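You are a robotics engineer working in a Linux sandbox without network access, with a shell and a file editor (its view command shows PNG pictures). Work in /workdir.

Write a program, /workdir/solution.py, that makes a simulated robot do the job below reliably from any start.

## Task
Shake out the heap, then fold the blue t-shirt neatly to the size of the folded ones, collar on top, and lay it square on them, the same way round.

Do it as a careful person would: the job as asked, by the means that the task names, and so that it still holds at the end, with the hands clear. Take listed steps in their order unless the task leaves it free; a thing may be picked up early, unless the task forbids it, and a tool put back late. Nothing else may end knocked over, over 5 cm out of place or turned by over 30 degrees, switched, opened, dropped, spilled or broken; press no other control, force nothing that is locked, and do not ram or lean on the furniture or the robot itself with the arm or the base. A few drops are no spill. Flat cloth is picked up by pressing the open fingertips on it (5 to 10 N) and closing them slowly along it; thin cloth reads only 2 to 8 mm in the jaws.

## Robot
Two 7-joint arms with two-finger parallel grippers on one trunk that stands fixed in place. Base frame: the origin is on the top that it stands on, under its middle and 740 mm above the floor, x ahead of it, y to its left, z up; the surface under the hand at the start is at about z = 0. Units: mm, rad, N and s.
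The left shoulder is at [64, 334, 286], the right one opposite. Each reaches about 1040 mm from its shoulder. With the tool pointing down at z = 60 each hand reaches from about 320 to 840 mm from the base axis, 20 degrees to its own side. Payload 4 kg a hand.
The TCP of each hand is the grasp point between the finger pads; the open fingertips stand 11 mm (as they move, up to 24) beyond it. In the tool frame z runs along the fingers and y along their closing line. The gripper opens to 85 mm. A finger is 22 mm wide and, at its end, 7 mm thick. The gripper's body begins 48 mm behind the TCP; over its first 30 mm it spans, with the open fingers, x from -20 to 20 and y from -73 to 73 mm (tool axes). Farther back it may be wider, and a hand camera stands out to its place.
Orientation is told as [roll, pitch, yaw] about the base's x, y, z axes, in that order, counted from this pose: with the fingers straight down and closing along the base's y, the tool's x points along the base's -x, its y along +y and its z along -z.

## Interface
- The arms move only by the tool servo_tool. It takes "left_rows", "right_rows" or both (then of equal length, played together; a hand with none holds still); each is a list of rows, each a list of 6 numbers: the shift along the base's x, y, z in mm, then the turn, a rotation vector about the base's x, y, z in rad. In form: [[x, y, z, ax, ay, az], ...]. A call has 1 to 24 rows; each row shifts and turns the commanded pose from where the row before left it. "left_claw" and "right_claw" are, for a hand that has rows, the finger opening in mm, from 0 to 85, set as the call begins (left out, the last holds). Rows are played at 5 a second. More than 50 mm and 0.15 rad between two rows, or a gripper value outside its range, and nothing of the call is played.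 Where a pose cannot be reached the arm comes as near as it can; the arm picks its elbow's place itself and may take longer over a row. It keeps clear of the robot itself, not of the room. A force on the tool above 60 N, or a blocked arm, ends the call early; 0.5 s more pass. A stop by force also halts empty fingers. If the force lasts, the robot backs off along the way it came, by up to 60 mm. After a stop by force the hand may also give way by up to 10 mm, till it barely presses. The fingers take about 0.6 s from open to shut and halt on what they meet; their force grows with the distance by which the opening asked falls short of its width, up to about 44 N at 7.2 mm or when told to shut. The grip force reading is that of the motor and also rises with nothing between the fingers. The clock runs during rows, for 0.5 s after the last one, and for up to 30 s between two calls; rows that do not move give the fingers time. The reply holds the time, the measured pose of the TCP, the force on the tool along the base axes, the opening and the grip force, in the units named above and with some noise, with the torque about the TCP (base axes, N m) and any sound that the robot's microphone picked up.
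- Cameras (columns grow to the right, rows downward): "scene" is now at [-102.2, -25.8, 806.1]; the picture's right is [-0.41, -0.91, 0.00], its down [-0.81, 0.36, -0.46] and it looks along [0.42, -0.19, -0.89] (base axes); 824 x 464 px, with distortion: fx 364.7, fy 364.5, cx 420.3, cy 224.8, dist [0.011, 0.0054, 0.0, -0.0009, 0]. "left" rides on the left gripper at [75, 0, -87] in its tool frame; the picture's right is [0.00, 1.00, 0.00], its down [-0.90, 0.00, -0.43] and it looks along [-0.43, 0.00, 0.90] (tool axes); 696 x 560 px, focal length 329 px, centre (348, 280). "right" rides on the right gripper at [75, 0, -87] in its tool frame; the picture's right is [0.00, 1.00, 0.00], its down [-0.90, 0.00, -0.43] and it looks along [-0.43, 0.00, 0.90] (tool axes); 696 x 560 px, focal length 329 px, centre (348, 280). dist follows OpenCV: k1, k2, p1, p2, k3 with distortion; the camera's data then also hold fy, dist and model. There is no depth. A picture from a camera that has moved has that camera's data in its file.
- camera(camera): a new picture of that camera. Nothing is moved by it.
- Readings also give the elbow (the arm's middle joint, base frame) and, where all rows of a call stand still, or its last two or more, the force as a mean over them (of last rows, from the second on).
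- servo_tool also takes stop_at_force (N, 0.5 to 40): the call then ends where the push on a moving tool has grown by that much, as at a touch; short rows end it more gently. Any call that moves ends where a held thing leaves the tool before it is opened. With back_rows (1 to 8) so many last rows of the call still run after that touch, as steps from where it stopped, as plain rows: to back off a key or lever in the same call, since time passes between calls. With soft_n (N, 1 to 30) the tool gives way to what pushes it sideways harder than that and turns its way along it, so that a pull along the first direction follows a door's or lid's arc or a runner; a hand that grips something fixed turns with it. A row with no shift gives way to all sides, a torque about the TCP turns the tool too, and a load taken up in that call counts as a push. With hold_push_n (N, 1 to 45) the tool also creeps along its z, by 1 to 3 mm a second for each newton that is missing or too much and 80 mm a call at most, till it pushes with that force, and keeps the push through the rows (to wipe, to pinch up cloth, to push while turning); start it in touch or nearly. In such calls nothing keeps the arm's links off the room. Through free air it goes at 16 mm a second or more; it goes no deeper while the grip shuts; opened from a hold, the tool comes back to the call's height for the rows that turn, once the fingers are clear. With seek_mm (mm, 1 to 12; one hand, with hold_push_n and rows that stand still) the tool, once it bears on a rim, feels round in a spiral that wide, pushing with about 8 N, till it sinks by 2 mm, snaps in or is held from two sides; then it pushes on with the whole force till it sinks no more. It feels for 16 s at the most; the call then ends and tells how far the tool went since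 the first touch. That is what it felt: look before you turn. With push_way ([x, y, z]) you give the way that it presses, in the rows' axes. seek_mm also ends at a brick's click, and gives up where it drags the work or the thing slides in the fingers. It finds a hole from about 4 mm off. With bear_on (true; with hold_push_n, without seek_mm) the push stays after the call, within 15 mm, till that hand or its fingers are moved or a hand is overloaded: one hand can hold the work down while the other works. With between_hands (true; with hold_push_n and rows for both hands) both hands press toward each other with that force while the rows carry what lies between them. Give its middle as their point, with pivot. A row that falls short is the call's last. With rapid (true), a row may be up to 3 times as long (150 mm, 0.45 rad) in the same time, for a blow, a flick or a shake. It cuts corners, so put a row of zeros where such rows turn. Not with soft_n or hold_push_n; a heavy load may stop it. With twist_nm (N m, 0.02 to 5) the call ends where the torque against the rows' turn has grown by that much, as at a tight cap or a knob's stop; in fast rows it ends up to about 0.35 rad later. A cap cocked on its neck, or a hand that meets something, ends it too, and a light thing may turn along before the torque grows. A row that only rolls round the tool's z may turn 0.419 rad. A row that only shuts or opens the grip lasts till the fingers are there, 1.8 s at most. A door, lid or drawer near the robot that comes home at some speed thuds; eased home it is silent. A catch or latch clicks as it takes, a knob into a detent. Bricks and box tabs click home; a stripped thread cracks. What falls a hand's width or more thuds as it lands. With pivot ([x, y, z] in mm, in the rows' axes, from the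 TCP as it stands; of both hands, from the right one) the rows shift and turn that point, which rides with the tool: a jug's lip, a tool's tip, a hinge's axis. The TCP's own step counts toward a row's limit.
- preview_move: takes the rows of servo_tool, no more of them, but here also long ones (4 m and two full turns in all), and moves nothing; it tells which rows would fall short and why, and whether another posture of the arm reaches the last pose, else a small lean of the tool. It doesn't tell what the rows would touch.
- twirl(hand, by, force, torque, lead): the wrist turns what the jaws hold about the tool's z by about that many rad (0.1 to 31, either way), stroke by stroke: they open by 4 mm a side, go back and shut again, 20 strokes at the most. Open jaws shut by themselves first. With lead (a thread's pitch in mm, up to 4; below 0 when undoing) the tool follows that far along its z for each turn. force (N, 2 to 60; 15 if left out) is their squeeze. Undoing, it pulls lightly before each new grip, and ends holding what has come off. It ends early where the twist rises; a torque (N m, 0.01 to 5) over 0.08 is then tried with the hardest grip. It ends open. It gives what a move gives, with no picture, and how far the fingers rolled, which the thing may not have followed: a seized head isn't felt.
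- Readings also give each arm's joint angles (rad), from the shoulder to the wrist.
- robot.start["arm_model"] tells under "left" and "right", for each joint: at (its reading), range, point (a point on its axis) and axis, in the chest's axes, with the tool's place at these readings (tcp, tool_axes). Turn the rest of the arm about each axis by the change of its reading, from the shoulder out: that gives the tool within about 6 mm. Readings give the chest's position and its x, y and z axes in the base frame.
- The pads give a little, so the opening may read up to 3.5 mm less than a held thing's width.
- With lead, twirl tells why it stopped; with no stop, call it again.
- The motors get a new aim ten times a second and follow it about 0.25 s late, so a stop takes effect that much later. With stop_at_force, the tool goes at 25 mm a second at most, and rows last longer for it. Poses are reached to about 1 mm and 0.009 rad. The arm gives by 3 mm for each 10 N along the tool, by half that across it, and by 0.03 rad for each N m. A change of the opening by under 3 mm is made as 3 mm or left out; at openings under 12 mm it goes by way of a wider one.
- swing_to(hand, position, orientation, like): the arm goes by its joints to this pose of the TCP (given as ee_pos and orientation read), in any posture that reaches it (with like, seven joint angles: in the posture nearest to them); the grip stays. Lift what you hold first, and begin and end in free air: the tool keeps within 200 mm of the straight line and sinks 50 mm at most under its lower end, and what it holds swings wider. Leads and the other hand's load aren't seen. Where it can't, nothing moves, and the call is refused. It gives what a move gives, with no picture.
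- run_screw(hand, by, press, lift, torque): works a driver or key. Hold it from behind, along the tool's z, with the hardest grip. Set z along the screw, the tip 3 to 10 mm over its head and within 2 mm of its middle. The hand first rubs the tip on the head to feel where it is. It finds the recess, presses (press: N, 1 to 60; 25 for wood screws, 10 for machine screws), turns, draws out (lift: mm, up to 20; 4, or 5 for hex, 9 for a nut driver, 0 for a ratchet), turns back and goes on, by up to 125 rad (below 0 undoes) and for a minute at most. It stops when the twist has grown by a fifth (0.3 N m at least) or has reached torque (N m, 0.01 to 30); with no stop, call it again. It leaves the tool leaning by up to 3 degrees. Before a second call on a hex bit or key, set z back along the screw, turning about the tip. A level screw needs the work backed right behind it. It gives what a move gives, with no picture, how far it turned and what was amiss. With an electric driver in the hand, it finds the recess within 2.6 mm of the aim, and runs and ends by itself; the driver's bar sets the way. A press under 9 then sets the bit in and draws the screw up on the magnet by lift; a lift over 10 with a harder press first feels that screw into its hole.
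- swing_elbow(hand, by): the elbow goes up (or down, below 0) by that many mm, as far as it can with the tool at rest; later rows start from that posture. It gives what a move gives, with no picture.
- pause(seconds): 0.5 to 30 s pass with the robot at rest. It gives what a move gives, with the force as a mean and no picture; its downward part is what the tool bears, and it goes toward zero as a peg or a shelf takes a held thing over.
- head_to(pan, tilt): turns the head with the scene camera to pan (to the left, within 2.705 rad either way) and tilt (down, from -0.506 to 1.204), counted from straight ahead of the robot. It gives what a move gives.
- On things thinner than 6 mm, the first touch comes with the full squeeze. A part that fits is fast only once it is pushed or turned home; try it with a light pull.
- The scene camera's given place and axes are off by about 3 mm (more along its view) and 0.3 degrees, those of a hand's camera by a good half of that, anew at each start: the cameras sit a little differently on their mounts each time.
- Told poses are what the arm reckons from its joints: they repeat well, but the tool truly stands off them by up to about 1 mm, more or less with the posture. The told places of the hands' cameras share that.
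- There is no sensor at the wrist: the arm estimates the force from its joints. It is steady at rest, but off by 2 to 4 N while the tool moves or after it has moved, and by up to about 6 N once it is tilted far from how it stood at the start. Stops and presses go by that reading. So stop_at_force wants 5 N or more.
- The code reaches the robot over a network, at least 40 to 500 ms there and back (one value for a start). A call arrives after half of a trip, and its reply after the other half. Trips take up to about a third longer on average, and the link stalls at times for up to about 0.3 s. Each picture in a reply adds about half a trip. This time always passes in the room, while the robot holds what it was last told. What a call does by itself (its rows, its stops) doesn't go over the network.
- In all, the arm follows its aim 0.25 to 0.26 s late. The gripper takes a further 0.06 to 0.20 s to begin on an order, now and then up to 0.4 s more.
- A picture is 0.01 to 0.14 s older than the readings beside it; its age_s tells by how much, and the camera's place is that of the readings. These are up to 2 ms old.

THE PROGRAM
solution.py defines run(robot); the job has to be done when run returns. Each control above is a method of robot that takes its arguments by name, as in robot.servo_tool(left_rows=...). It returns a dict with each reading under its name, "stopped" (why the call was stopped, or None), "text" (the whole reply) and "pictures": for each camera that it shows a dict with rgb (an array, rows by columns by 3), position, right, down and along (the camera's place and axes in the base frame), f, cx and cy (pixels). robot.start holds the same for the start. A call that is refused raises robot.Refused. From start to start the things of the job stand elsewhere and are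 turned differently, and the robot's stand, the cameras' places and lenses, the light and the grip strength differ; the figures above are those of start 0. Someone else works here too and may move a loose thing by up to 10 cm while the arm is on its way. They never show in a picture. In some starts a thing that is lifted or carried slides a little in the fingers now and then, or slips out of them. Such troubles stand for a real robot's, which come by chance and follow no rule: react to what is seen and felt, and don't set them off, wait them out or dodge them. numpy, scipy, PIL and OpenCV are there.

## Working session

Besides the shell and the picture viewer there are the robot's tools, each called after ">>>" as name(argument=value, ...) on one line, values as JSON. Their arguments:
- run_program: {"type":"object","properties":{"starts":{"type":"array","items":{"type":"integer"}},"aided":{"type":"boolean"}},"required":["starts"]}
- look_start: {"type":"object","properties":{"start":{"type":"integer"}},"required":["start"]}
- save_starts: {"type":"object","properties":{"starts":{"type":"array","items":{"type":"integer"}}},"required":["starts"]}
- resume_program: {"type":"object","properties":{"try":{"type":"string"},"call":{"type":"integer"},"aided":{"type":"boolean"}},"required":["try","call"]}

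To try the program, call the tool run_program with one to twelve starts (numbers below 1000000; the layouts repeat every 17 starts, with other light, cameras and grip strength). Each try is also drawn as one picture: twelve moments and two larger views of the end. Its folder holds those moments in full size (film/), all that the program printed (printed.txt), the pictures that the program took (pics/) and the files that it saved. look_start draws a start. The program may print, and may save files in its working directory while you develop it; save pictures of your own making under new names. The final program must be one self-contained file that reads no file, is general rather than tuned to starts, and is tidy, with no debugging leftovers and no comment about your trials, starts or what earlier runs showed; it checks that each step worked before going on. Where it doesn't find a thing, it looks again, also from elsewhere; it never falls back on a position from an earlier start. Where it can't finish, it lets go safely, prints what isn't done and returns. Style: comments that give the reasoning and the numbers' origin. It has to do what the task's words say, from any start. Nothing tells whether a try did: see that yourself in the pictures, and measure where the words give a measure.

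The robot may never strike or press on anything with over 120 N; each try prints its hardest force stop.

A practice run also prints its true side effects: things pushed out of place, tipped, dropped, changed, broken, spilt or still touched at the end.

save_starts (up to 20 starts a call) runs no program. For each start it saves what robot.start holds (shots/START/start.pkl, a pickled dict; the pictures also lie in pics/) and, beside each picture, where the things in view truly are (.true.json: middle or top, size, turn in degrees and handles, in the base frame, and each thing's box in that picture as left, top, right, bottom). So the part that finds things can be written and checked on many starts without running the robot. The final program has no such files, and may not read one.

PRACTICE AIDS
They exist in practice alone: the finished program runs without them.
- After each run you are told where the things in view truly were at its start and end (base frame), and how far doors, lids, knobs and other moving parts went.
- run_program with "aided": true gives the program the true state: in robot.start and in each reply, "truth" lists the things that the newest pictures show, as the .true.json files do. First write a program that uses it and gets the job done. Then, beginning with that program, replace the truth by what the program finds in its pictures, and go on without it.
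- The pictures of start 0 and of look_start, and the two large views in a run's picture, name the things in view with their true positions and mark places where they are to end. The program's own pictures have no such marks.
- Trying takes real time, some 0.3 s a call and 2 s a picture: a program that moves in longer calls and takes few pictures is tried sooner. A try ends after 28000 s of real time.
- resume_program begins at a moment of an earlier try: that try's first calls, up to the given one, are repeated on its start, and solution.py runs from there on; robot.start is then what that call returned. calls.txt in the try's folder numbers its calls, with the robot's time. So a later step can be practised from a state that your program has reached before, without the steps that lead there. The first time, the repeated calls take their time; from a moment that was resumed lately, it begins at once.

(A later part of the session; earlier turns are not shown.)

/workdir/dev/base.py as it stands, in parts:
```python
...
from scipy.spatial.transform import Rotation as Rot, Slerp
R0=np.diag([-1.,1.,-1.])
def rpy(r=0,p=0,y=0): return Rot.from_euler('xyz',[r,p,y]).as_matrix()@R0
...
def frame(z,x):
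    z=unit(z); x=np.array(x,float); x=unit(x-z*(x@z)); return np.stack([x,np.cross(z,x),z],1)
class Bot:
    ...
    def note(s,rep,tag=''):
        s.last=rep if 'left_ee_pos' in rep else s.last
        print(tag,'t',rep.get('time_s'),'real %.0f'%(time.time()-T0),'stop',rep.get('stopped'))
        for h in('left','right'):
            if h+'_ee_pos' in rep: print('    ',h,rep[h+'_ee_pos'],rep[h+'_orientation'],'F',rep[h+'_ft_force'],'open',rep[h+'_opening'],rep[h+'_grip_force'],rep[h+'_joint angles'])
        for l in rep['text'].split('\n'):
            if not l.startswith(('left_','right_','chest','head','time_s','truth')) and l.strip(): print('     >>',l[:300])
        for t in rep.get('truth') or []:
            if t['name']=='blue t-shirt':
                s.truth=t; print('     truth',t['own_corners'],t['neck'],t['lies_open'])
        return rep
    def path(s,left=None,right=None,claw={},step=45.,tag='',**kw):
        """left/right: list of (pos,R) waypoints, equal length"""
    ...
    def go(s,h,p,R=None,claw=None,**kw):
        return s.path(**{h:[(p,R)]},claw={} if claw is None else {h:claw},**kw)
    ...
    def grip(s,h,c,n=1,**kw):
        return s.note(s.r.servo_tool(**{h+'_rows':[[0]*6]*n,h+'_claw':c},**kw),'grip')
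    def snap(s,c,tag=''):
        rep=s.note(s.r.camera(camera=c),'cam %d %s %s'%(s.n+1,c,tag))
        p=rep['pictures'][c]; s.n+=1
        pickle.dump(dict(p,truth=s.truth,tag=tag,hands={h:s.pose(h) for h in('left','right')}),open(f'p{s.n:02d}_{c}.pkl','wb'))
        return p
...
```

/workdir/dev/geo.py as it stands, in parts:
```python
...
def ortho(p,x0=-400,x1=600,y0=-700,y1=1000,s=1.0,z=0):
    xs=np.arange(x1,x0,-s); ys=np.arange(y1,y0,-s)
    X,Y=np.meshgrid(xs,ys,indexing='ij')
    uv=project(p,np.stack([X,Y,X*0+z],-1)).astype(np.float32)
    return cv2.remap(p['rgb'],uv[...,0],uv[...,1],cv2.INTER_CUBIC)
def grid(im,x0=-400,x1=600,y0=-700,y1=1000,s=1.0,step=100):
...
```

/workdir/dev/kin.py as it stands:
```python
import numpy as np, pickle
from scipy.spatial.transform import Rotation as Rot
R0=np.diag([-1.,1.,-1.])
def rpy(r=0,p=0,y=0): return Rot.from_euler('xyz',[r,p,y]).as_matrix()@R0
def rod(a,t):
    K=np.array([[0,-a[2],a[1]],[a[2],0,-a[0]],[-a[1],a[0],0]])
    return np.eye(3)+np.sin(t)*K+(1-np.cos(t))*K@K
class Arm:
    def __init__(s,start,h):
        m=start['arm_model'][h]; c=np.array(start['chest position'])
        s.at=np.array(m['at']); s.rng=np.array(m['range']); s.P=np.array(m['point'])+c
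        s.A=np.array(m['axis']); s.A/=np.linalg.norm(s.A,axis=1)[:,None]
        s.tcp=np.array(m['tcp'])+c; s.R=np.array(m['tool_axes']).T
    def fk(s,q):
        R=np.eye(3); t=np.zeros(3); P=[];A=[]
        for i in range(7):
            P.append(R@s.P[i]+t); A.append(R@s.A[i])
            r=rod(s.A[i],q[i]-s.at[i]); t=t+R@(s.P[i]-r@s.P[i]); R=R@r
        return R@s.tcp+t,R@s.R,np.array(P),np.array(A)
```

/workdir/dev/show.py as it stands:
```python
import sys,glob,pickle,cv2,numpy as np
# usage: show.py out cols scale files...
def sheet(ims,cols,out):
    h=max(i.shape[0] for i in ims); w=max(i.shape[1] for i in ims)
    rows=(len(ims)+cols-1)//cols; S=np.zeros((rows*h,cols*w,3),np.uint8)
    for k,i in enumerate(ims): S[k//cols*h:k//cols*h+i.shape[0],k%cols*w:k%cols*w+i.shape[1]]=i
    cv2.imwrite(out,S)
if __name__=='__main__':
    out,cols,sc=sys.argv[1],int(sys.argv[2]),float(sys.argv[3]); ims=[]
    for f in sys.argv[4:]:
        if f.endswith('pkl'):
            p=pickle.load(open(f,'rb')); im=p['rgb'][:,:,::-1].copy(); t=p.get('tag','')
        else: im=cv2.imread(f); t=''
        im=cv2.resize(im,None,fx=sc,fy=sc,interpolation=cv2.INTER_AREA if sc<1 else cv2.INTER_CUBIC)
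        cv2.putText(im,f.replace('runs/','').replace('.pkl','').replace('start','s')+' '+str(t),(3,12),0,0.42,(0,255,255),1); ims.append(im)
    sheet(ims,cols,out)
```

View /tmp/a.png

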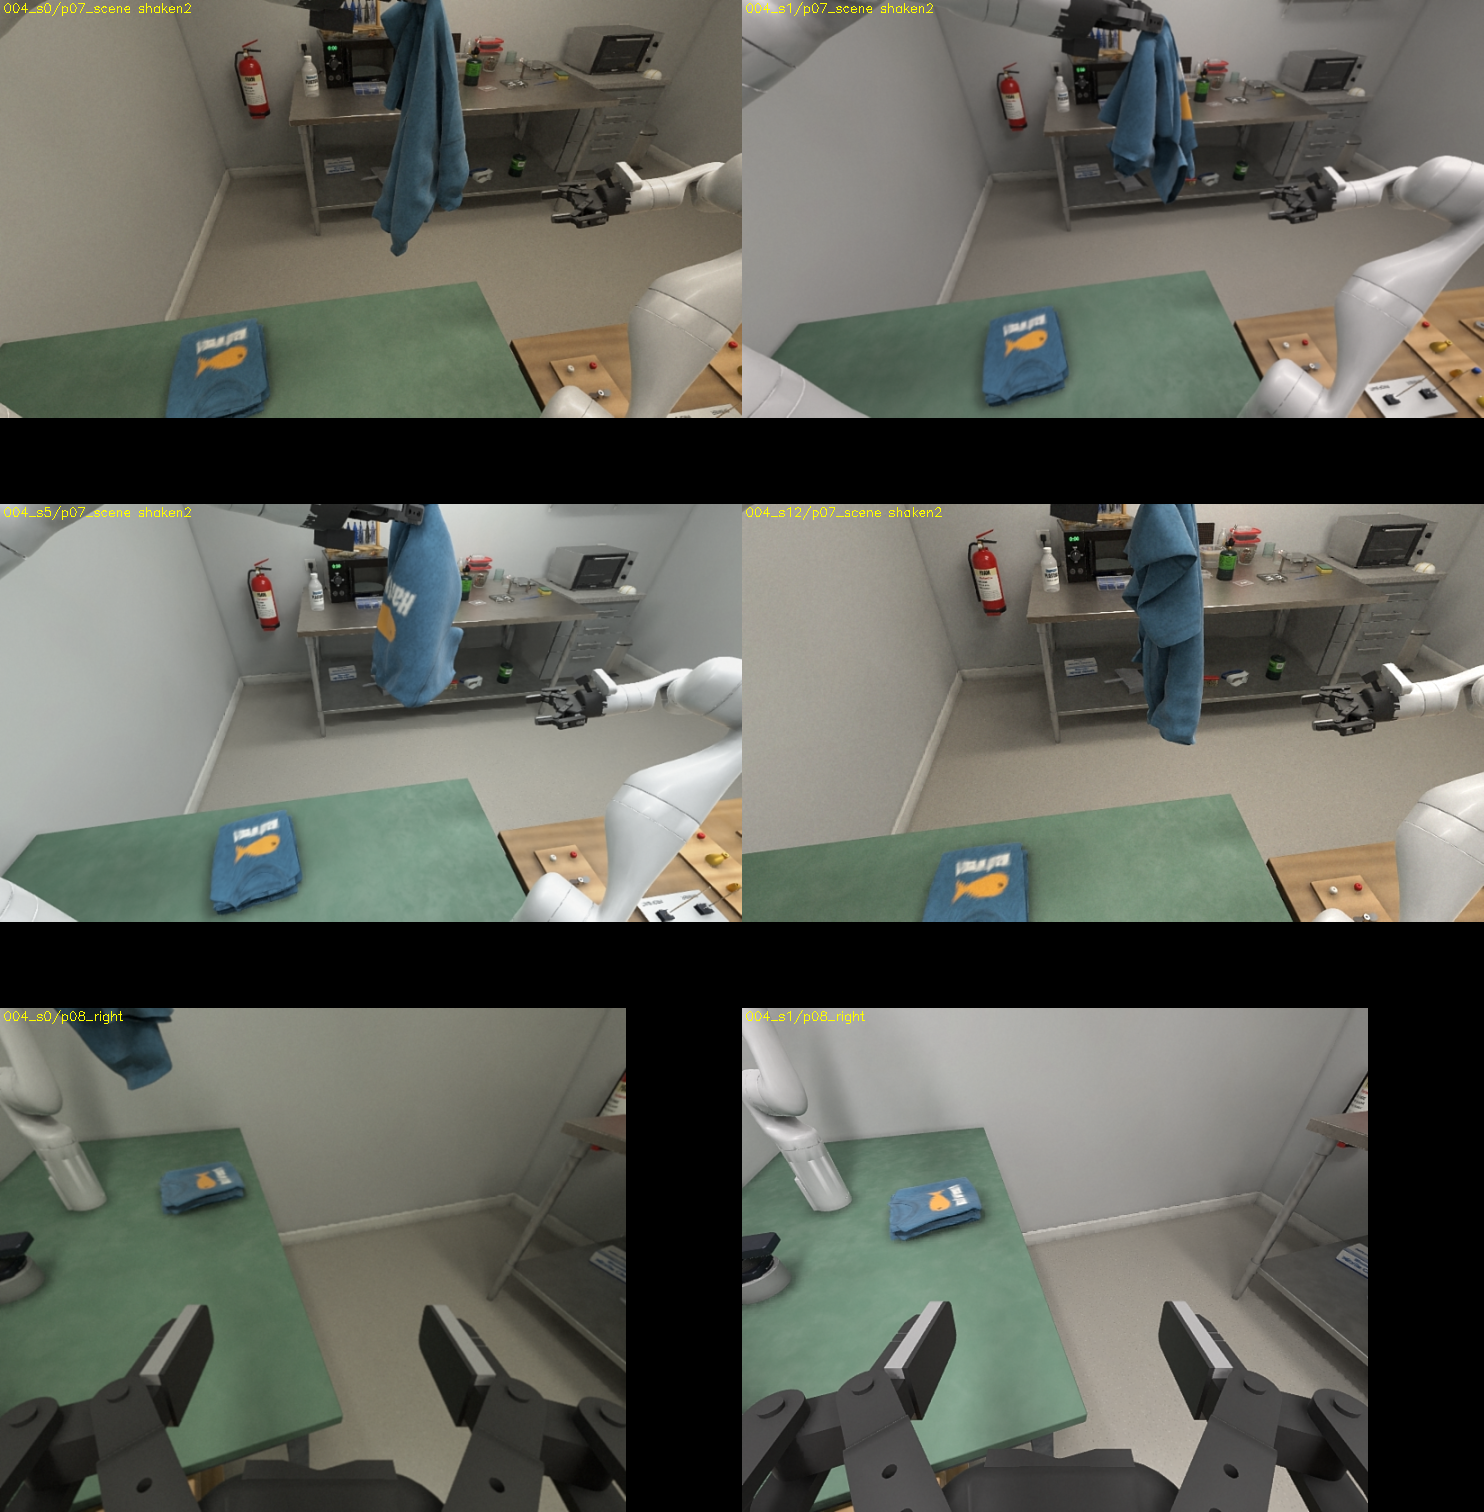

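```bash
cd /workdir; python3 - <<'E'
s=open('dev/base.py').read()
s=s.replace("R0=np.diag","LOG=open('log.txt','w',buffering=1)\n_print=print\ndef print(*a): _print(*a,file=LOG)\nR0=np.diag",1)
s=s.replace("if not l.startswith(('left_','right_','chest','head','time_s','truth'))","if not l.startswith(('left_','right_','chest','head','time_s','truth','taken','left joints','right joints'))")
open('dev/base.py','w').write(s)
E
cat > dev/e3.py <<'E'
def run(robot):
    b=Bot(robot)
    ZL=[0.35,-1,0]; ZR=[0.35,1,0]
    RH={'left':frame([0.45,-0.87,-0.2],[0,0,1]),'right':frame([0.45,0.87,-0.2],[0,0,1])}
    RG={'left':frame([0.3,-1,-0.1],[0,0,1]),'right':frame([0.3,1,-0.1],[0,0,1])}
    hold,free='left','right'
    b.snap('scene')
    for it in range(3):
        C=np.array(b.truth['own_corners']); k=int(np.argmin(C[:,2])); P=C[k]+[0,0,20]
        print('lowest',k,P)
        b.go(free,P-150*RG[free][:,2],RG[free],claw=85)
        b.snap(free,'pre')
        C=np.array(b.truth['own_corners']); P=C[k]+[0,0,20]
        b.go(free,P+5*RG[free][:,2])
        b.grip(free,0)
        b.snap(free,'got')
        if it==2: break
        b.grip(hold,85)
        sg=1 if hold=='left' else -1
        b.go(hold,[430,-80+sg*330,650],RG[hold])
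        hold,free=free,hold
        b.go(hold,[380,-100,820],RH[hold])
        b.snap('scene','hang')
    b.path(left=[([420,120,560],RG['left'])],right=[([420,-280,560],RG['right'])])
    b.snap('scene','both')
    C=np.array(b.truth['own_corners'])
    b.path(left=[([420,180,560],RG['left'])],right=[([420,-340,560],RG['right'])])
    b.snap('scene','both')
E
cat dev/base.py dev/e3.py > solution.py; tail -3 runs/004_start0/calls.txt; grep -A3 grip runs/004_start12/printed.txt
```

```text
14 45.1 s servo_tool
15 45.4 s camera
16 45.8 s camera
grip t 28.3 real 49 stop None
     left [256.5, -213.7, 100.0] [-0.003, 0.54, 1.764] F [-0.1, -0.6, -2.0] open 7.2 7.4 [1.227, 0.625, 0.086, 1.929, -1.22, 0.162, 1.379]
     right [480.4, -519.6, 350.1] [-0.016, 1.291, -1.874] F [4.5, -2.6, -1.5] open 85.2 0.0 [-1.026, 0.808, -0.136, 1.241, -0.909, 1.932, 2.227]
     >> left joints allow a turn about the tool's z of: [4.189, -4.538]
```

>>> resume_program(try="runs/004_start0", call=11, aided=true)

```text
start 0: the program ran to its end; ended at 85 s after 28 calls; force stops 0; side effects: none; picture: runs/005_start0/film.png
truly, at the start (base frame, mm): blue t-shirt middle [231.0, -206.0, 36.0], its own corners (two of the hem, then the upper outer ends) [[226.0, -132.0, 1.0], [256.0, -178.0, 2.0], [241.0, -306.0, 1.0], [162.0, -161.0, 5.0]], the middle of its top edge [223.0, -239.0, 52.0], 17% lying open; white bead middle [245.0, -540.0, 23.0], turned 90.0 degrees; red bead middle [245.0, -600.0, 23.0], turned 90.0 degrees; lure propeller middle [183.0, -570.0, 26.0], turned 90.0 degrees; lure parts board middle [150.0, -570.0, 14.0], turned 90.0 degrees; striped lure body middle [57.0, -540.0, 36.0], turned 90.0 degrees
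truly, at the end (base frame, mm): blue t-shirt middle [364.0, -91.0, 25.0], its own corners (two of the hem, then the upper outer ends) [[166.0, -130.0, 2.0], [245.0, -72.0, 3.0], [347.0, -67.0, 1.0], [420.0, -154.0, 4.0]], the middle of its top edge [427.0, -144.0, 2.0], 23% lying open
```

```bash
cd /workdir; cut -c1-200 runs/005_start0/log.txt | head -90; python3 dev/show.py /tmp/a.png 3 0.6 runs/005_start0/p*.pkl
```

```text
start t 32.5 real 58 stop None
     left [379.0, -120.9, 799.7] [0.0, 1.366, 2.046] F [5.6, 2.1, 0.3] open 2.0 44.0 [1.984, -0.133, 0.976, 1.114, -0.087, 0.747, 0.188]
     right [480.2, -520.3, 349.8] [0.01, 1.295, -1.853] F [-3.3, -2.3, -0.2] open 85.0 0.0 [-1.037, 0.808, -0.148, 1.248, -0.906, 1.925, 2.232]
     truth [[358.0, -120.0, 372.0], [381.0, -175.0, 438.0], [464.0, -172.0, 643.0], [342.0, -219.0, 494.0]] [453.0, -164.0, 723.0] 0.09
cam 1 scene  t None real 60 stop None
     truth [[353.0, -121.0, 372.0], [375.0, -177.0, 438.0], [461.0, -174.0, 642.0], [335.0, -220.0, 496.0]] [451.0, -166.0, 722.0] 0.1
lowest 0 [ 353. -121.  392.]
 t 35.3 real 69 stop None
     left [379.0, -120.8, 799.8] [0.001, 1.366, 2.047] F [5.2, 3.0, 0.3] open 2.0 43.7 [1.984, -0.133, 0.976, 1.114, -0.087, 0.747, 0.188]
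     right [310.0, -263.6, 407.1] [-0.056, 1.468, -1.922] F [-3.2, -2.3, -0.9] open 85.0 0.0 [-1.211, 0.251, -0.295, 2.285, -0.948, 1.78, 2.597]
     truth [[355.0, -119.0, 372.0], [377.0, -175.0, 438.0], [462.0, -173.0, 643.0], [338.0, -218.0, 495.0]] [452.0, -165.0, 723.0] 0.1
cam 2 right pre t None real 70 stop None
     truth [[354.0, -119.0, 372.0], [377.0, -175.0, 438.0], [462.0, -173.0, 643.0], [337.0, -218.0, 495.0]] [452.0, -165.0, 722.0] 0.1
 t 37.3 real 76 stop None
     left [378.9, -121.0, 799.7] [0.0, 1.366, 2.046] F [4.8, 2.0, 0.0] open 2.0 43.8 [1.984, -0.133, 0.976, 1.114, -0.087, 0.747, 0.188]
     right [355.1, -114.4, 391.5] [-0.063, 1.469, -1.92] F [-4.5, -2.5, -0.2] open 85.0 0.0 [-0.819, 0.218, -0.515, 2.459, -1.447, 1.401, 2.632]
     truth [[359.0, -97.0, 367.0], [379.0, -157.0, 437.0], [464.0, -169.0, 643.0], [339.0, -202.0, 496.0]] [453.0, -164.0, 723.0] 0.1
grip t 39.7 real 84 stop None
     left [379.0, -120.8, 799.8] [0.001, 1.366, 2.047] F [5.0, 1.9, 0.0] open 2.0 43.7 [1.984, -0.133, 0.976, 1.114, -0.087, 0.747, 0.188]
     right [354.8, -113.9, 391.4] [-0.063, 1.47, -1.923] F [-4.0, -1.4, -0.4] open 3.1 31.0 [-0.817, 0.215, -0.515, 2.463, -1.452, 1.4, 2.634]
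     truth [[352.0, -90.0, 368.0], [376.0, -158.0, 437.0], [463.0, -172.0, 643.0], [339.0, -201.0, 496.0]] [452.0, -165.0, 723.0] 0.1
cam 3 right got t None real 87 stop None
     truth [[352.0, -90.0, 368.0], [376.0, -158.0, 437.0], [464.0, -172.0, 643.0], [339.0, -201.0, 496.0]] [452.0, -165.0, 723.0] 0.1
grip t 42.4 real 101 stop None
     left [379.5, -120.2, 800.6] [-0.002, 1.367, 2.04] F [4.4, 1.0, 0.6] open 85.0 0.1 [1.988, -0.131, 0.984, 1.11, -0.096, 0.75, 0.197]
     right [354.7, -113.8, 391.4] [-0.066, 1.468, -1.927] F [-3.6, -1.6, -0.5] open 3.1 31.1 [-0.817, 0.213, -0.515, 2.463, -1.452, 1.4, 2.632]
     truth [[353.0, -88.0, 369.0], [293.0, -101.0, 130.0], [364.0, -157.0, 1.0], [422.0, -117.0, 64.0]] [432.0, -151.0, 13.0] 0.14
 t 45.7 real 115 stop None
     left [431.7, 250.2, 651.2] [0.0, 1.476, 1.862] F [4.2, 1.0, -0.9] open 85.0 0.0 [1.817, -1.119, 0.777, 1.564, 0.194, 0.979, 0.567]
     right [354.8, -113.9, 391.3] [-0.066, 1.468, -1.927] F [-3.6, -1.6, -0.5] open 3.1 30.8 [-0.817, 0.213, -0.515, 2.463, -1.452, 1.4, 2.632]
     truth [[353.0, -88.0, 369.0], [289.0, -91.0, 132.0], [364.0, -157.0, 1.0], [411.0, -119.0, 63.0]] [432.0, -151.0, 13.0] 0.14
 t 48.8 real 129 stop None
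     left [431.6, 250.1, 651.4] [-0.003, 1.477, 1.859] F [4.2, 1.3, -0.5] open 85.0 0.1 [1.815, -1.117, 0.775, 1.564, 0.194, 0.979, 0.567]
     right [379.7, -100.5, 820.6] [-0.025, 1.37, -2.065] F [-2.8, -1.8, -1.1] open 3.1 31.4 [-0.935, -0.183, -0.452, 1.11, -1.484, 1.658, 0.946]
     truth [[382.0, -76.0, 796.0], [312.0, -72.0, 561.0], [369.0, -55.0, 323.0], [424.0, -107.0, 489.0]] [432.0, -97.0, 385.0] 0.1
cam 4 scene hang t None real 131 stop None
     truth [[381.0, -76.0, 796.0], [312.0, -73.0, 560.0], [371.0, -67.0, 321.0], [427.0, -112.0, 489.0]] [435.0, -104.0, 385.0] 0.1
lowest 2 [371. -67. 341.]
 t 52.8 real 145 stop None
     left [344.5, 101.9, 399.1] [-0.003, 1.477, 1.857] F [4.3, 0.7, -1.3] open 85.0 0.0 [1.841, -1.171, 1.15, 2.531, 0.389, -0.01, 0.618]
     right [379.6, -100.3, 819.9] [-0.028, 1.369, -2.075] F [-2.9, -2.1, -1.5] open 3.1 31.5 [-0.937, -0.188, -0.449, 1.114, -1.484, 1.658, 0.944]
     >> left hand out of reach, approached as far as the arm can: row 7 (row 7: joint 4 at its end (1 is at the shoulder); short by 6.0 mm and 0.0 rad)
     truth [[382.0, -76.0, 795.0], [311.0, -72.0, 561.0], [368.0, -65.0, 321.0], [425.0, -111.0, 489.0]] [433.0, -103.0, 385.0] 0.1
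     SHORT left 53.453035783948074
cam 5 left pre t None real 147 stop None
     truth [[382.0, -76.0, 795.0], [311.0, -72.0, 561.0], [368.0, -65.0, 321.0], [425.0, -111.0, 489.0]] [433.0, -103.0, 385.0] 0.1
 t 61.5 real 180 stop None
     left [353.0, 57.3, 384.8] [0.01, 1.475, 1.864] F [4.2, 1.4, 0.6] open 85.0 0.1 [3.06, -1.854, -0.028, 2.525, -1.494, -1.785, 2.47]
     right [379.7, -100.3, 819.9] [-0.028, 1.369, -2.077] F [-3.3, -2.0, -1.7] open 3.1 31.2 [-0.937, -0.188, -0.449, 1.114, -1.484, 1.656, 0.944]
     >> left hand out of reach, approached as far as the arm can: row 2 (row 2: joint 1, 4 at its end (1 is at the shoulder); short by 25.0 mm and 0.0 rad)
     truth [[382.0, -76.0, 795.0], [311.0, -72.0, 561.0], [367.0, -66.0, 321.0], [425.0, -111.0, 489.0]] [433.0, -103.0, 385.0] 0.1
     SHORT left 135.55988427470854
grip t 63.9 real 188 stop None
     left [353.2, 56.3, 383.8] [0.009, 1.477, 1.862] F [2.6, 0.7, -0.4] open 0.0 35.5 [3.061, -1.857, -0.024, 2.529, -1.491, -1.785, 2.47]
     right [379.6, -100.3, 819.9] [-0.028, 1.369, -2.075] F [-3.3, -2.0, -1.7] open 3.1 30.7 [-0.937, -0.19, -0.449, 1.114, -1.484, 1.658, 0.944]
     truth [[382.0, -76.0, 795.0], [311.0, -72.0, 561.0], [368.0, -65.0, 321.0], [425.0, -111.0, 489.0]] [433.0, -103.0, 385.0] 0.1
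cam 6 left got t None real 190 stop None
     truth [[382.0, -76.0, 795.0], [311.0, -72.0, 561.0], [368.0, -65.0, 321.0], [425.0, -111.0, 489.0]] [433.0, -103.0, 385.0] 0.1
grip t 66.1 real 201 stop None
     left [353.2, 56.3, 383.9] [0.009, 1.477, 1.862] F [2.6, 0.7, -0.4] open 0.0 35.0 [3.061, -1.855, -0.024, 2.529, -1.491, -1.785, 2.47]
     right [379.6, -100.2, 819.8] [-0.032, 1.368, -2.077] F [-3.3, -1.9, -1.0] open 85.0 0.1 [-0.937, -0.188, -0.449, 1.114, -1.484, 1.658, 0.944]
     truth [[166.0, -130.0, 3.0], [246.0, -72.0, 3.0], [347.0, -67.0, 1.0], [420.0, -154.0, 4.0]] [427.0, -144.0, 2.0] 0.23
 t 68.6 real 206 stop None
     left [353.2, 56.3, 383.8] [0.009, 1.477, 1.862] F [2.5, 0.7, -0.4] open 0.0 35.0 [3.061, -1.857, -0.024, 2.529, -1.491, -1.785, 2.47]
     right [429.5, -410.9, 650.3] [-0.04, 1.47, -1.901] F [-3.8, -2.3, -0.4] open 85.0 0.1 [-1.229, 0.424, -0.506, 1.164, -1.271, 2.049, 1.587]
     truth [[166.0, -130.0, 2.0], [245.0, -72.0, 3.0], [347.0, -67.0, 1.0], [420.0, -154.0, 4.0]] [427.0, -144.0, 2.0] 0.23
 t 71.6 real 208 stop None
     left [378.6, -99.5, 821.1] [-0.005, 1.365, 2.047] F [4.3, 1.2, -1.6] open 0.0 35.0 [2.918, -0.555, 0.799, 1.035, -1.862, -1.192, 2.709]
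     right [429.3, -411.1, 650.0] [-0.04, 1.47, -1.899] F [-4.4, -2.1, -0.9] open 85.0 0.1 [-1.227, 0.424, -0.504, 1.164, -1.272, 2.051, 1.587]
     truth [[166.0, -130.0, 2.0], [245.0, -72.0, 3.0], [347.0, -67.0, 1.0], [420.0, -154.0, 4.0]] [427.0, -144.0, 2.0] 0.23
cam 7 scene hang t None real 209 stop None
     truth [[166.0, -130.0, 2.0], [245.0, -72.0, 3.0], [347.0, -67.0, 1.0], [420.0, -154.0, 4.0]] [427.0, -144.0, 2.0] 0.23
lowest 2 [347. -67.  21.]
 t 75.8 real 211 stop None
     left [379.2, -99.7, 820.5] [-0.004, 1.368, 2.047] F [4.9, 0.4, 0.0] open 0.0 35.2 [2.918, -0.557, 0.798, 1.04, -1.861, -1.189, 2.705]
     right [303.4, -209.5, 42.1] [0.005, 1.447, -1.845] F [2.6, -4.7, 18.6] open 85.0 0.0 [-1.475, 1.695, -0.649, 2.292, -0.346, 0.447, 2.775]
     truth [[166.0, -130.0, 2.0], [245.0, -72.0, 3.0], [347.0, -67.0, 1.0], [420.0, -154.0, 4.0]] [427.0, -144.0, 2.0] 0.23
     SHORT right 6.853122686685571
cam 8 right pre t None real 212 stop None
     truth [[166.0, -130.0, 2.0], [245.0, -72.0, 3.0], [347.0, -67.0, 1.0], [420.0, -154.0, 4.0]] [427.0, -144.0, 2.0] 0.23
 t 77.4 real 212 stop stopped in row 3 (right hand): the arm was blocked (upper arm on something outside); the commanded pose is now the measured one
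     left [379.1, -99.6, 820.6] [-0.005, 1.366, 2.047] F [3.0, 2.8, -0.2] open 0.0 35.1 [2.916, -0.557, 0.798, 1.04, -1.861, -1.189, 2.705]
     right [307.8, -197.9, 35.9] [0.023, 1.377, -1.829] F [-4.3, -4.9, 4.9] open 85.0 0.1 [-1.457, 1.71, -0.703, 2.34, -0.284, 0.304, 2.681]
     >> the right upper arm leant on something, up to 58 N
     >> hardest press of base, trunk or arm so far: 50 N
     >> stops so far: 1
     >> stopped in row 3 (right hand): the arm was blocked (upper arm on something outside); the commanded pose is now the measured one
     truth [[166.0, -130.0, 2.0], [245.0, -72.0, 3.0], [347.0, -67.0, 1.0], [420.0, -154.0, 4.0]] [427.0, -144.0, 2.0] 0.23
     SHORT right 142.45306708666376
grip t 79.0 real 214 stop None
```

View /tmp/a.png

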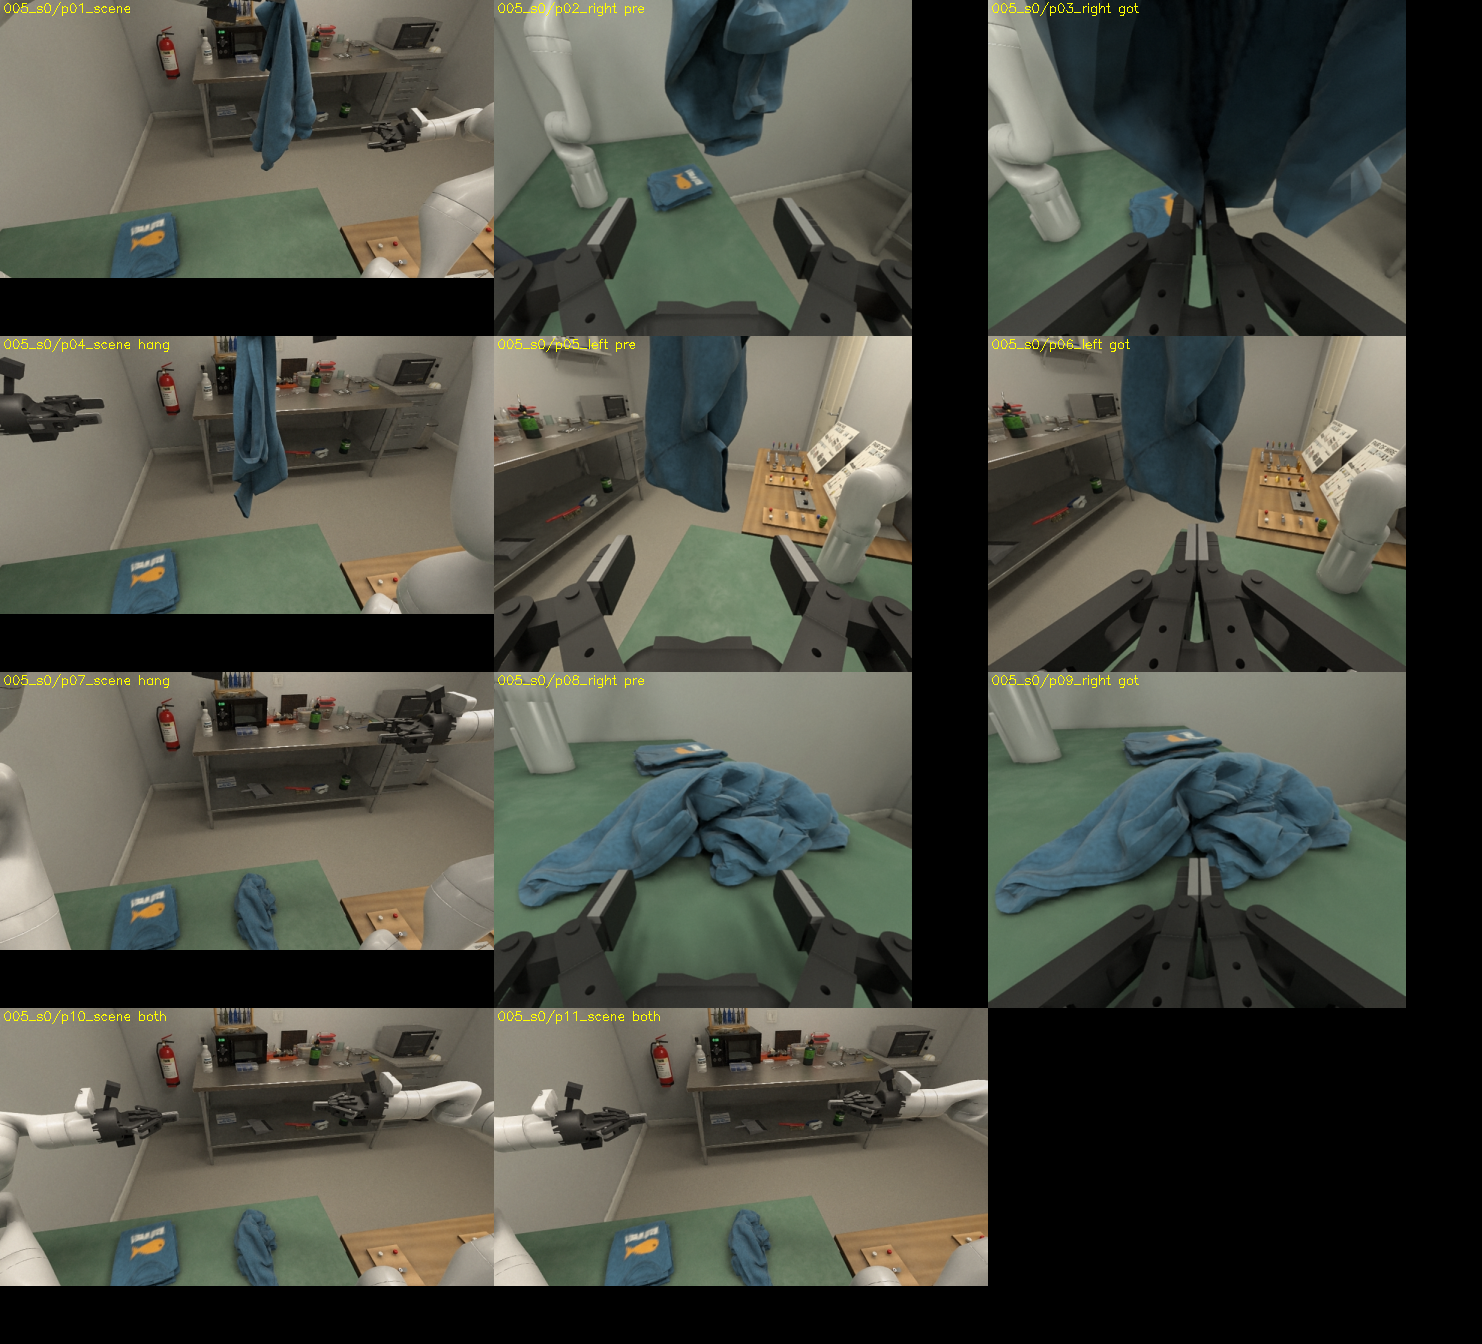

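```bash
cd /workdir; cat >> dev/kin.py <<'E'
def unit(v): v=np.array(v,float); return v/np.linalg.norm(v)
def frame(z,x):
    z=unit(z); x=np.array(x,float); x=unit(x-z*(x@z)); return np.stack([x,np.cross(z,x),z],1)
def ik(a,p,R,q,it=60):
    q=np.array(q,float)
    for _ in range(it):
        t,r,P,A=a.fk(q)
        e=np.r_[(p-t)/300,Rot.from_matrix(R@r.T).as_rotvec()]
        if np.linalg.norm(e)<1e-4: break
        J=np.vstack([np.cross(A,t-P).T/300,A.T])
        d=J.T@np.linalg.solve(J@J.T+1e-3*np.eye(6),e)
        d*=min(1,0.3/np.abs(d).max())
        q=np.clip(q+d,a.rng[:,0],a.rng[:,1])
    return q,np.linalg.norm(e)
def sols(a,p,R,n=60,seed=0):
    rg=np.random.default_rng(seed); out=[]
    for _ in range(n):
        q,e=ik(a,np.array(p,float),R,rg.uniform(a.rng[:,0],a.rng[:,1])*0.8)
        if e<1e-3: out.append((q,a.fk(q)[2][3]))
    return out
E
cat runs/005_start0/calls.txt | tr '\n' ';'; python3 -c "
import sys; sys.path.insert(0,'dev')
from geo import *
import pickle,json
# table edges & pile in all starts
from show import sheet
ims=[]
for i in range(17):
    s=pickle.load(open(f'shots/{i}/start.pkl','rb'))
    o=ortho(s['pictures']['scene'],0,620,-520,520,2.5)
    ims.append(grid(o,0,620,-520,520,2.5)[:,:,::-1])
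    for c in('left','right','scene'):
        t=json.load(open(f'shots/{i}/pics/000_{c}.true.json'))
        f=[(th['centre'],th['yaw']) for th in t['things'] if 'fold' in th['name']]
        if f: print(i,f); break
sheet(ims,4,'/tmp/a.png')
"
```

```text
1 1.5 s head_to;2 16.7 s swing_to;3 22.1 s swing_to;4 22.4 s camera;5 22.9 s camera;6 24.6 s servo_tool;7 24.9 s camera;8 25.4 s camera;9 26.9 s servo_tool;10 32.2 s servo_tool;11 32.5 s camera;12 32.9 s camera;13 35.3 s servo_tool;14 35.6 s camera;15 37.3 s servo_tool;16 39.7 s servo_tool;17 40.0 s camera;18 42.4 s servo_tool;19 45.7 s servo_tool;20 48.8 s servo_tool;21 49.1 s camera;22 52.8 s servo_tool;23 53.0 s camera;24 61.5 s servo_tool;25 63.9 s servo_tool;26 64.2 s camera;27 66.1 s servo_tool;28 68.6 s servo_tool;29 71.6 s servo_tool;30 71.8 s camera;31 75.8 s servo_tool;32 76.1 s camera;33 77.4 s servo_tool;34 79.0 s servo_tool;35 79.3 s camera;36 82.9 s servo_tool;37 83.2 s camera;38 84.5 s servo_tool;39 84.8 s camera;1 [([348.0, 193.0, 31.0], 99.0), ([337.0, 181.0, 10.0], 97.0)]
4 [([329.0, 254.0, 31.0], 85.0)]
5 [([376.0, 249.0, 31.0], 101.0), ([365.0, 237.0, 10.0], 99.0)]
9 [([332.0, 232.0, 31.0], 83.0), ([322.0, 235.0, 10.0], 80.0)]
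16 [([329.0, 203.0, 31.0], 81.0), ([319.0, 208.0, 10.0], 79.0)]
```

View /tmp/a.png

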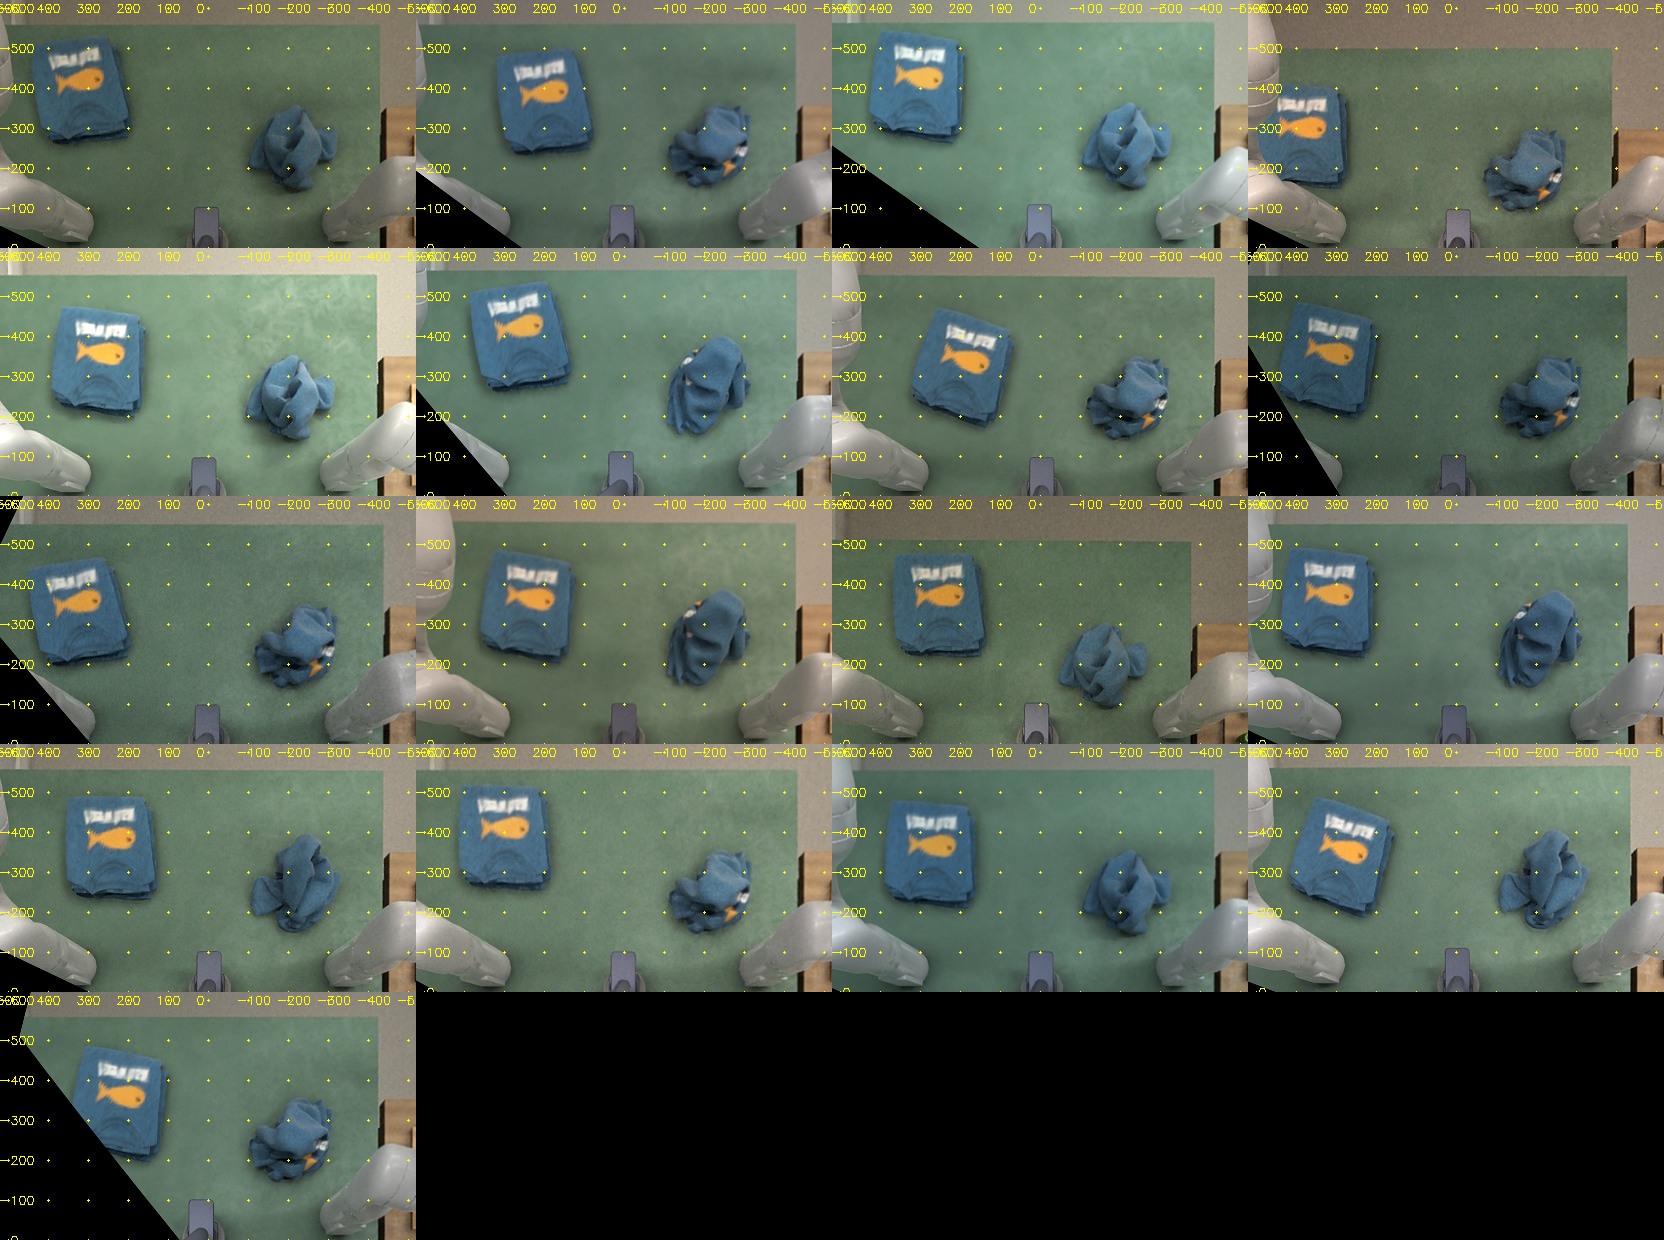

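```bash
cd /workdir; cat > dev/e4.py <<'E'
def run(robot):
    b=Bot(robot)
    RH={'left':frame([0.45,-0.87,-0.2],[0,0,1]),'right':frame([0.45,0.87,-0.2],[0,0,1])}
    RG={'left':frame([0,-1,-0.15],[0,0,1]),'right':frame([0,1,-0.15],[0,0,1])}
    hold,free='right','left'
    b.go(hold,[410,-100,820])
    def take(free,k):
        C=np.array(b.truth['own_corners']); P=C[k]+[0,0,18]
        b.go(free,P-130*RG[free][:,2],RG[free],claw=85)
        b.snap(free,'pre')
        C=np.array(b.truth['own_corners']); P=C[k]+[0,0,18]
        b.go(free,P+3*RG[free][:,2])
        b.grip(free,0)
        b.snap(free,'got')
        assert b.last[free+'_opening']>0.5
    take('left',2)
    b.path(left=[([420,130,560],RG['left'])],right=[([420,-290,560],RG['right'])])
    b.snap('scene','both')
    for k in range(4):
        b.path(left=[([420,140+10*k,560],RG['left'])],right=[([420,-300-10*k,560],RG['right'])])
        b.snap('scene','both')
        if b.last['left_ft_force'][1]-b.last['right_ft_force'][1]<-8: break
    b.snap('left'); b.snap('right')
E
cat dev/base.py dev/e4.py > solution.py
```

```text
(no output)
```

>>> resume_program(try="runs/005_start0", call=21, aided=true)

```text
start 0: the program ran to its end; ended at 68 s after 18 calls; force stops 0; side effects: shop tee is still touched; picture: runs/006_start0/film.png
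truly, at the start (base frame, mm): blue t-shirt middle [231.0, -206.0, 36.0], its own corners (two of the hem, then the upper outer ends) [[226.0, -132.0, 1.0], [256.0, -178.0, 2.0], [241.0, -306.0, 1.0], [162.0, -161.0, 5.0]], the middle of its top edge [223.0, -239.0, 52.0], 17% lying open; white bead middle [245.0, -540.0, 23.0], turned 90.0 degrees; red bead middle [245.0, -600.0, 23.0], turned 90.0 degrees; lure propeller middle [183.0, -570.0, 26.0], turned 90.0 degrees; lure parts board middle [150.0, -570.0, 14.0], turned 90.0 degrees; striped lure body middle [57.0, -540.0, 36.0], turned 90.0 degrees
truly, at the end (base frame, mm): blue t-shirt middle [430.0, -76.0, 455.0], its own corners (two of the hem, then the upper outer ends) [[409.0, -308.0, 537.0], [416.0, -109.0, 349.0], [419.0, 159.0, 542.0], [444.0, -205.0, 247.0]], the middle of its top edge [435.0, 53.0, 344.0], 16% lying open
```

```bash
cd /workdir; cut -c1-170 runs/006_start0/log.txt | grep -v -A1 '^cam' | head -90; python3 dev/show.py /tmp/a.png 3 0.7 runs/006_start0/p*.pkl
```

```text
start t 49.1 real 65 stop None
     left [431.5, 250.2, 651.4] [-0.002, 1.476, 1.861] F [4.2, 1.4, -0.5] open 85.0 0.1 [1.815, -1.119, 0.775, 1.566, 0.194, 0.979, 0.567]
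     right [379.9, -100.3, 820.3] [-0.023, 1.368, -2.064] F [-2.6, -1.8, -1.1] open 3.1 31.1 [-0.935, -0.183, -0.452, 1.11, -1.484, 1.658, 0.946]
     truth [[381.0, -76.0, 796.0], [312.0, -73.0, 560.0], [371.0, -67.0, 321.0], [427.0, -112.0, 489.0]] [435.0, -104.0, 385.0] 0.1
 t 50.4 real 69 stop None
     left [431.5, 250.1, 651.5] [-0.003, 1.475, 1.857] F [4.0, 1.4, -0.3] open 85.0 0.1 [1.815, -1.117, 0.775, 1.566, 0.194, 0.979, 0.567]
     right [409.7, -99.6, 819.9] [-0.024, 1.368, -2.075] F [-2.6, -2.5, -1.4] open 3.1 31.2 [-0.916, -0.117, -0.553, 1.061, -1.391, 1.562, 0.942]
     truth [[412.0, -75.0, 796.0], [349.0, -60.0, 557.0], [426.0, -64.0, 319.0], [468.0, -112.0, 490.0]] [481.0, -106.0, 386.0] 0.1
 t 53.5 real 78 stop None
     left [426.4, 66.2, 356.2] [0.017, 1.428, 1.588] F [4.2, 1.0, 0.2] open 85.0 0.1 [2.208, -1.466, 1.292, 2.098, 0.48, 0.492, 0.845]
     right [410.0, -99.9, 819.6] [-0.028, 1.368, -2.075] F [-2.5, -2.0, -1.7] open 3.1 31.2 [-0.916, -0.115, -0.553, 1.061, -1.391, 1.562, 0.942]
     truth [[412.0, -76.0, 795.0], [339.0, -70.0, 562.0], [395.0, -63.0, 321.0], [451.0, -110.0, 488.0]] [458.0, -100.0, 384.0] 0.1
cam 1 left pre t None real 80 stop None
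     truth [[412.0, -76.0, 795.0], [339.0, -70.0, 562.0], [396.0, -62.0, 321.0], [452.0, -108.0, 488.0]] [459.0, -99.0, 384.0] 0.1
 t 55.3 real 85 stop None
     left [396.6, -63.5, 339.2] [0.021, 1.428, 1.592] F [3.4, 1.6, 0.1] open 85.0 0.1 [2.515, -1.278, 1.51, 2.182, 0.536, 0.035, 0.757]
     right [410.0, -100.1, 819.7] [-0.026, 1.368, -2.075] F [-2.4, -1.9, -1.3] open 3.1 30.7 [-0.916, -0.115, -0.553, 1.061, -1.391, 1.562, 0.942]
     truth [[412.0, -76.0, 795.0], [342.0, -68.0, 561.0], [398.0, -68.0, 321.0], [454.0, -110.0, 489.0]] [461.0, -106.0, 384.0] 0.1
grip t 58.2 real 94 stop None
     left [395.7, -63.7, 338.4] [0.019, 1.428, 1.59] F [4.5, 2.1, 1.1] open 2.3 44.3 [2.517, -1.274, 1.513, 2.185, 0.536, 0.028, 0.757]
     right [410.0, -99.7, 819.4] [-0.028, 1.368, -2.075] F [-2.1, -1.8, -1.3] open 3.1 31.0 [-0.915, -0.115, -0.553, 1.063, -1.391, 1.562, 0.944]
     truth [[412.0, -75.0, 795.0], [337.0, -60.0, 564.0], [395.0, -75.0, 320.0], [446.0, -112.0, 488.0]] [447.0, -117.0, 384.0] 0.09
cam 2 left got t None real 96 stop None
     truth [[412.0, -75.0, 795.0], [337.0, -61.0, 564.0], [395.0, -75.0, 321.0], [446.0, -111.0, 488.0]] [447.0, -117.0, 384.0] 0.09
 t 61.1 real 107 stop None
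     left [418.8, 130.5, 559.3] [0.014, 1.426, 1.585] F [4.1, 1.0, -0.6] open 2.3 43.0 [2.122, -1.213, 0.913, 1.723, 0.248, 0.89, 0.665]
     right [419.7, -290.6, 559.9] [0.019, 1.417, -1.555] F [-4.1, -0.8, -0.5] open 3.1 31.1 [-1.025, 0.401, -0.571, 1.456, -1.089, 1.955, 1.881]
     truth [[409.0, -269.0, 537.0], [390.0, -114.0, 326.0], [419.0, 119.0, 541.0], [441.0, -210.0, 230.0]] [439.0, 44.0, 337.0] 0.17
cam 3 scene both t None real 109 stop None
     truth [[410.0, -269.0, 537.0], [404.0, -115.0, 322.0], [419.0, 119.0, 541.0], [446.0, -209.0, 230.0]] [452.0, 43.0, 337.0] 0.17
 t 62.6 real 113 stop None
     left [420.0, 140.6, 559.3] [0.019, 1.428, 1.59] F [4.2, 1.4, -0.1] open 2.3 43.7 [2.11, -1.225, 0.908, 1.714, 0.244, 0.913, 0.67]
     right [419.4, -299.9, 559.9] [0.019, 1.417, -1.558] F [-3.3, -0.9, -1.1] open 3.1 31.3 [-1.059, 0.421, -0.609, 1.436, -1.07, 1.955, 1.869]
     truth [[409.0, -278.0, 537.0], [406.0, -113.0, 329.0], [420.0, 129.0, 541.0], [448.0, -209.0, 235.0]] [447.0, 46.0, 339.0] 0.18
cam 4 scene both t None real 115 stop None
     truth [[409.0, -279.0, 537.0], [405.0, -113.0, 329.0], [420.0, 129.0, 541.0], [442.0, -210.0, 234.0]] [446.0, 46.0, 339.0] 0.18
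 t 64.0 real 118 stop None
     left [419.3, 150.7, 559.4] [0.021, 1.428, 1.592] F [2.9, 0.9, 0.6] open 2.3 44.0 [2.094, -1.234, 0.899, 1.707, 0.241, 0.937, 0.675]
     right [419.5, -310.2, 559.5] [0.018, 1.417, -1.559] F [-3.1, -1.2, -0.7] open 3.1 31.0 [-1.089, 0.443, -0.642, 1.414, -1.051, 1.958, 1.859]
     truth [[409.0, -289.0, 537.0], [410.0, -111.0, 336.0], [419.0, 139.0, 542.0], [446.0, -207.0, 237.0]] [441.0, 49.0, 340.0] 0.17
cam 5 scene both t None real 120 stop None
     truth [[409.0, -289.0, 537.0], [410.0, -111.0, 336.0], [419.0, 140.0, 542.0], [443.0, -207.0, 238.0]] [442.0, 50.0, 340.0] 0.17
 t 65.4 real 123 stop None
     left [419.4, 160.7, 560.0] [0.019, 1.428, 1.59] F [3.0, 2.5, 0.0] open 2.3 43.5 [2.082, -1.243, 0.892, 1.693, 0.236, 0.965, 0.679]
     right [419.4, -320.0, 559.6] [0.014, 1.417, -1.56] F [-3.5, -0.9, -0.5] open 3.1 31.2 [-1.117, 0.468, -0.677, 1.391, -1.031, 1.96, 1.843]
     truth [[409.0, -299.0, 537.0], [414.0, -109.0, 343.0], [419.0, 149.0, 542.0], [446.0, -207.0, 242.0]] [438.0, 52.0, 343.0] 0.17
cam 6 scene both t None real 125 stop None
     truth [[409.0, -299.0, 537.0], [414.0, -109.0, 343.0], [419.0, 149.0, 542.0], [444.0, -206.0, 242.0]] [439.0, 52.0, 343.0] 0.17
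 t 66.9 real 130 stop None
     left [418.9, 170.6, 559.7] [0.022, 1.428, 1.593] F [3.3, 1.3, 0.5] open 2.3 44.0 [2.068, -1.251, 0.885, 1.684, 0.232, 0.991, 0.684]
     right [419.1, -329.9, 559.6] [0.019, 1.417, -1.559] F [-5.1, 0.2, -0.7] open 3.1 31.2 [-1.143, 0.489, -0.707, 1.37, -1.012, 1.963, 1.831]
     truth [[409.0, -309.0, 537.0], [416.0, -109.0, 349.0], [419.0, 159.0, 542.0], [447.0, -205.0, 247.0]] [436.0, 54.0, 345.0] 0.16
cam 7 scene both t None real 131 stop None
     truth [[409.0, -308.0, 537.0], [416.0, -109.0, 349.0], [419.0, 159.0, 542.0], [442.0, -206.0, 247.0]] [435.0, 53.0, 344.0] 0.16
cam 8 left  t None real 134 stop None
     truth [[409.0, -308.0, 537.0], [416.0, -109.0, 349.0], [419.0, 159.0, 542.0], [446.0, -205.0, 247.0]] [436.0, 54.0, 344.0] 0.16
cam 9 right  t None real 135 stop None
     truth [[409.0, -308.0, 537.0], [417.0, -109.0, 349.0], [419.0, 159.0, 542.0], [443.0, -205.0, 247.0]] [436.0, 53.0, 344.0] 0.16
```

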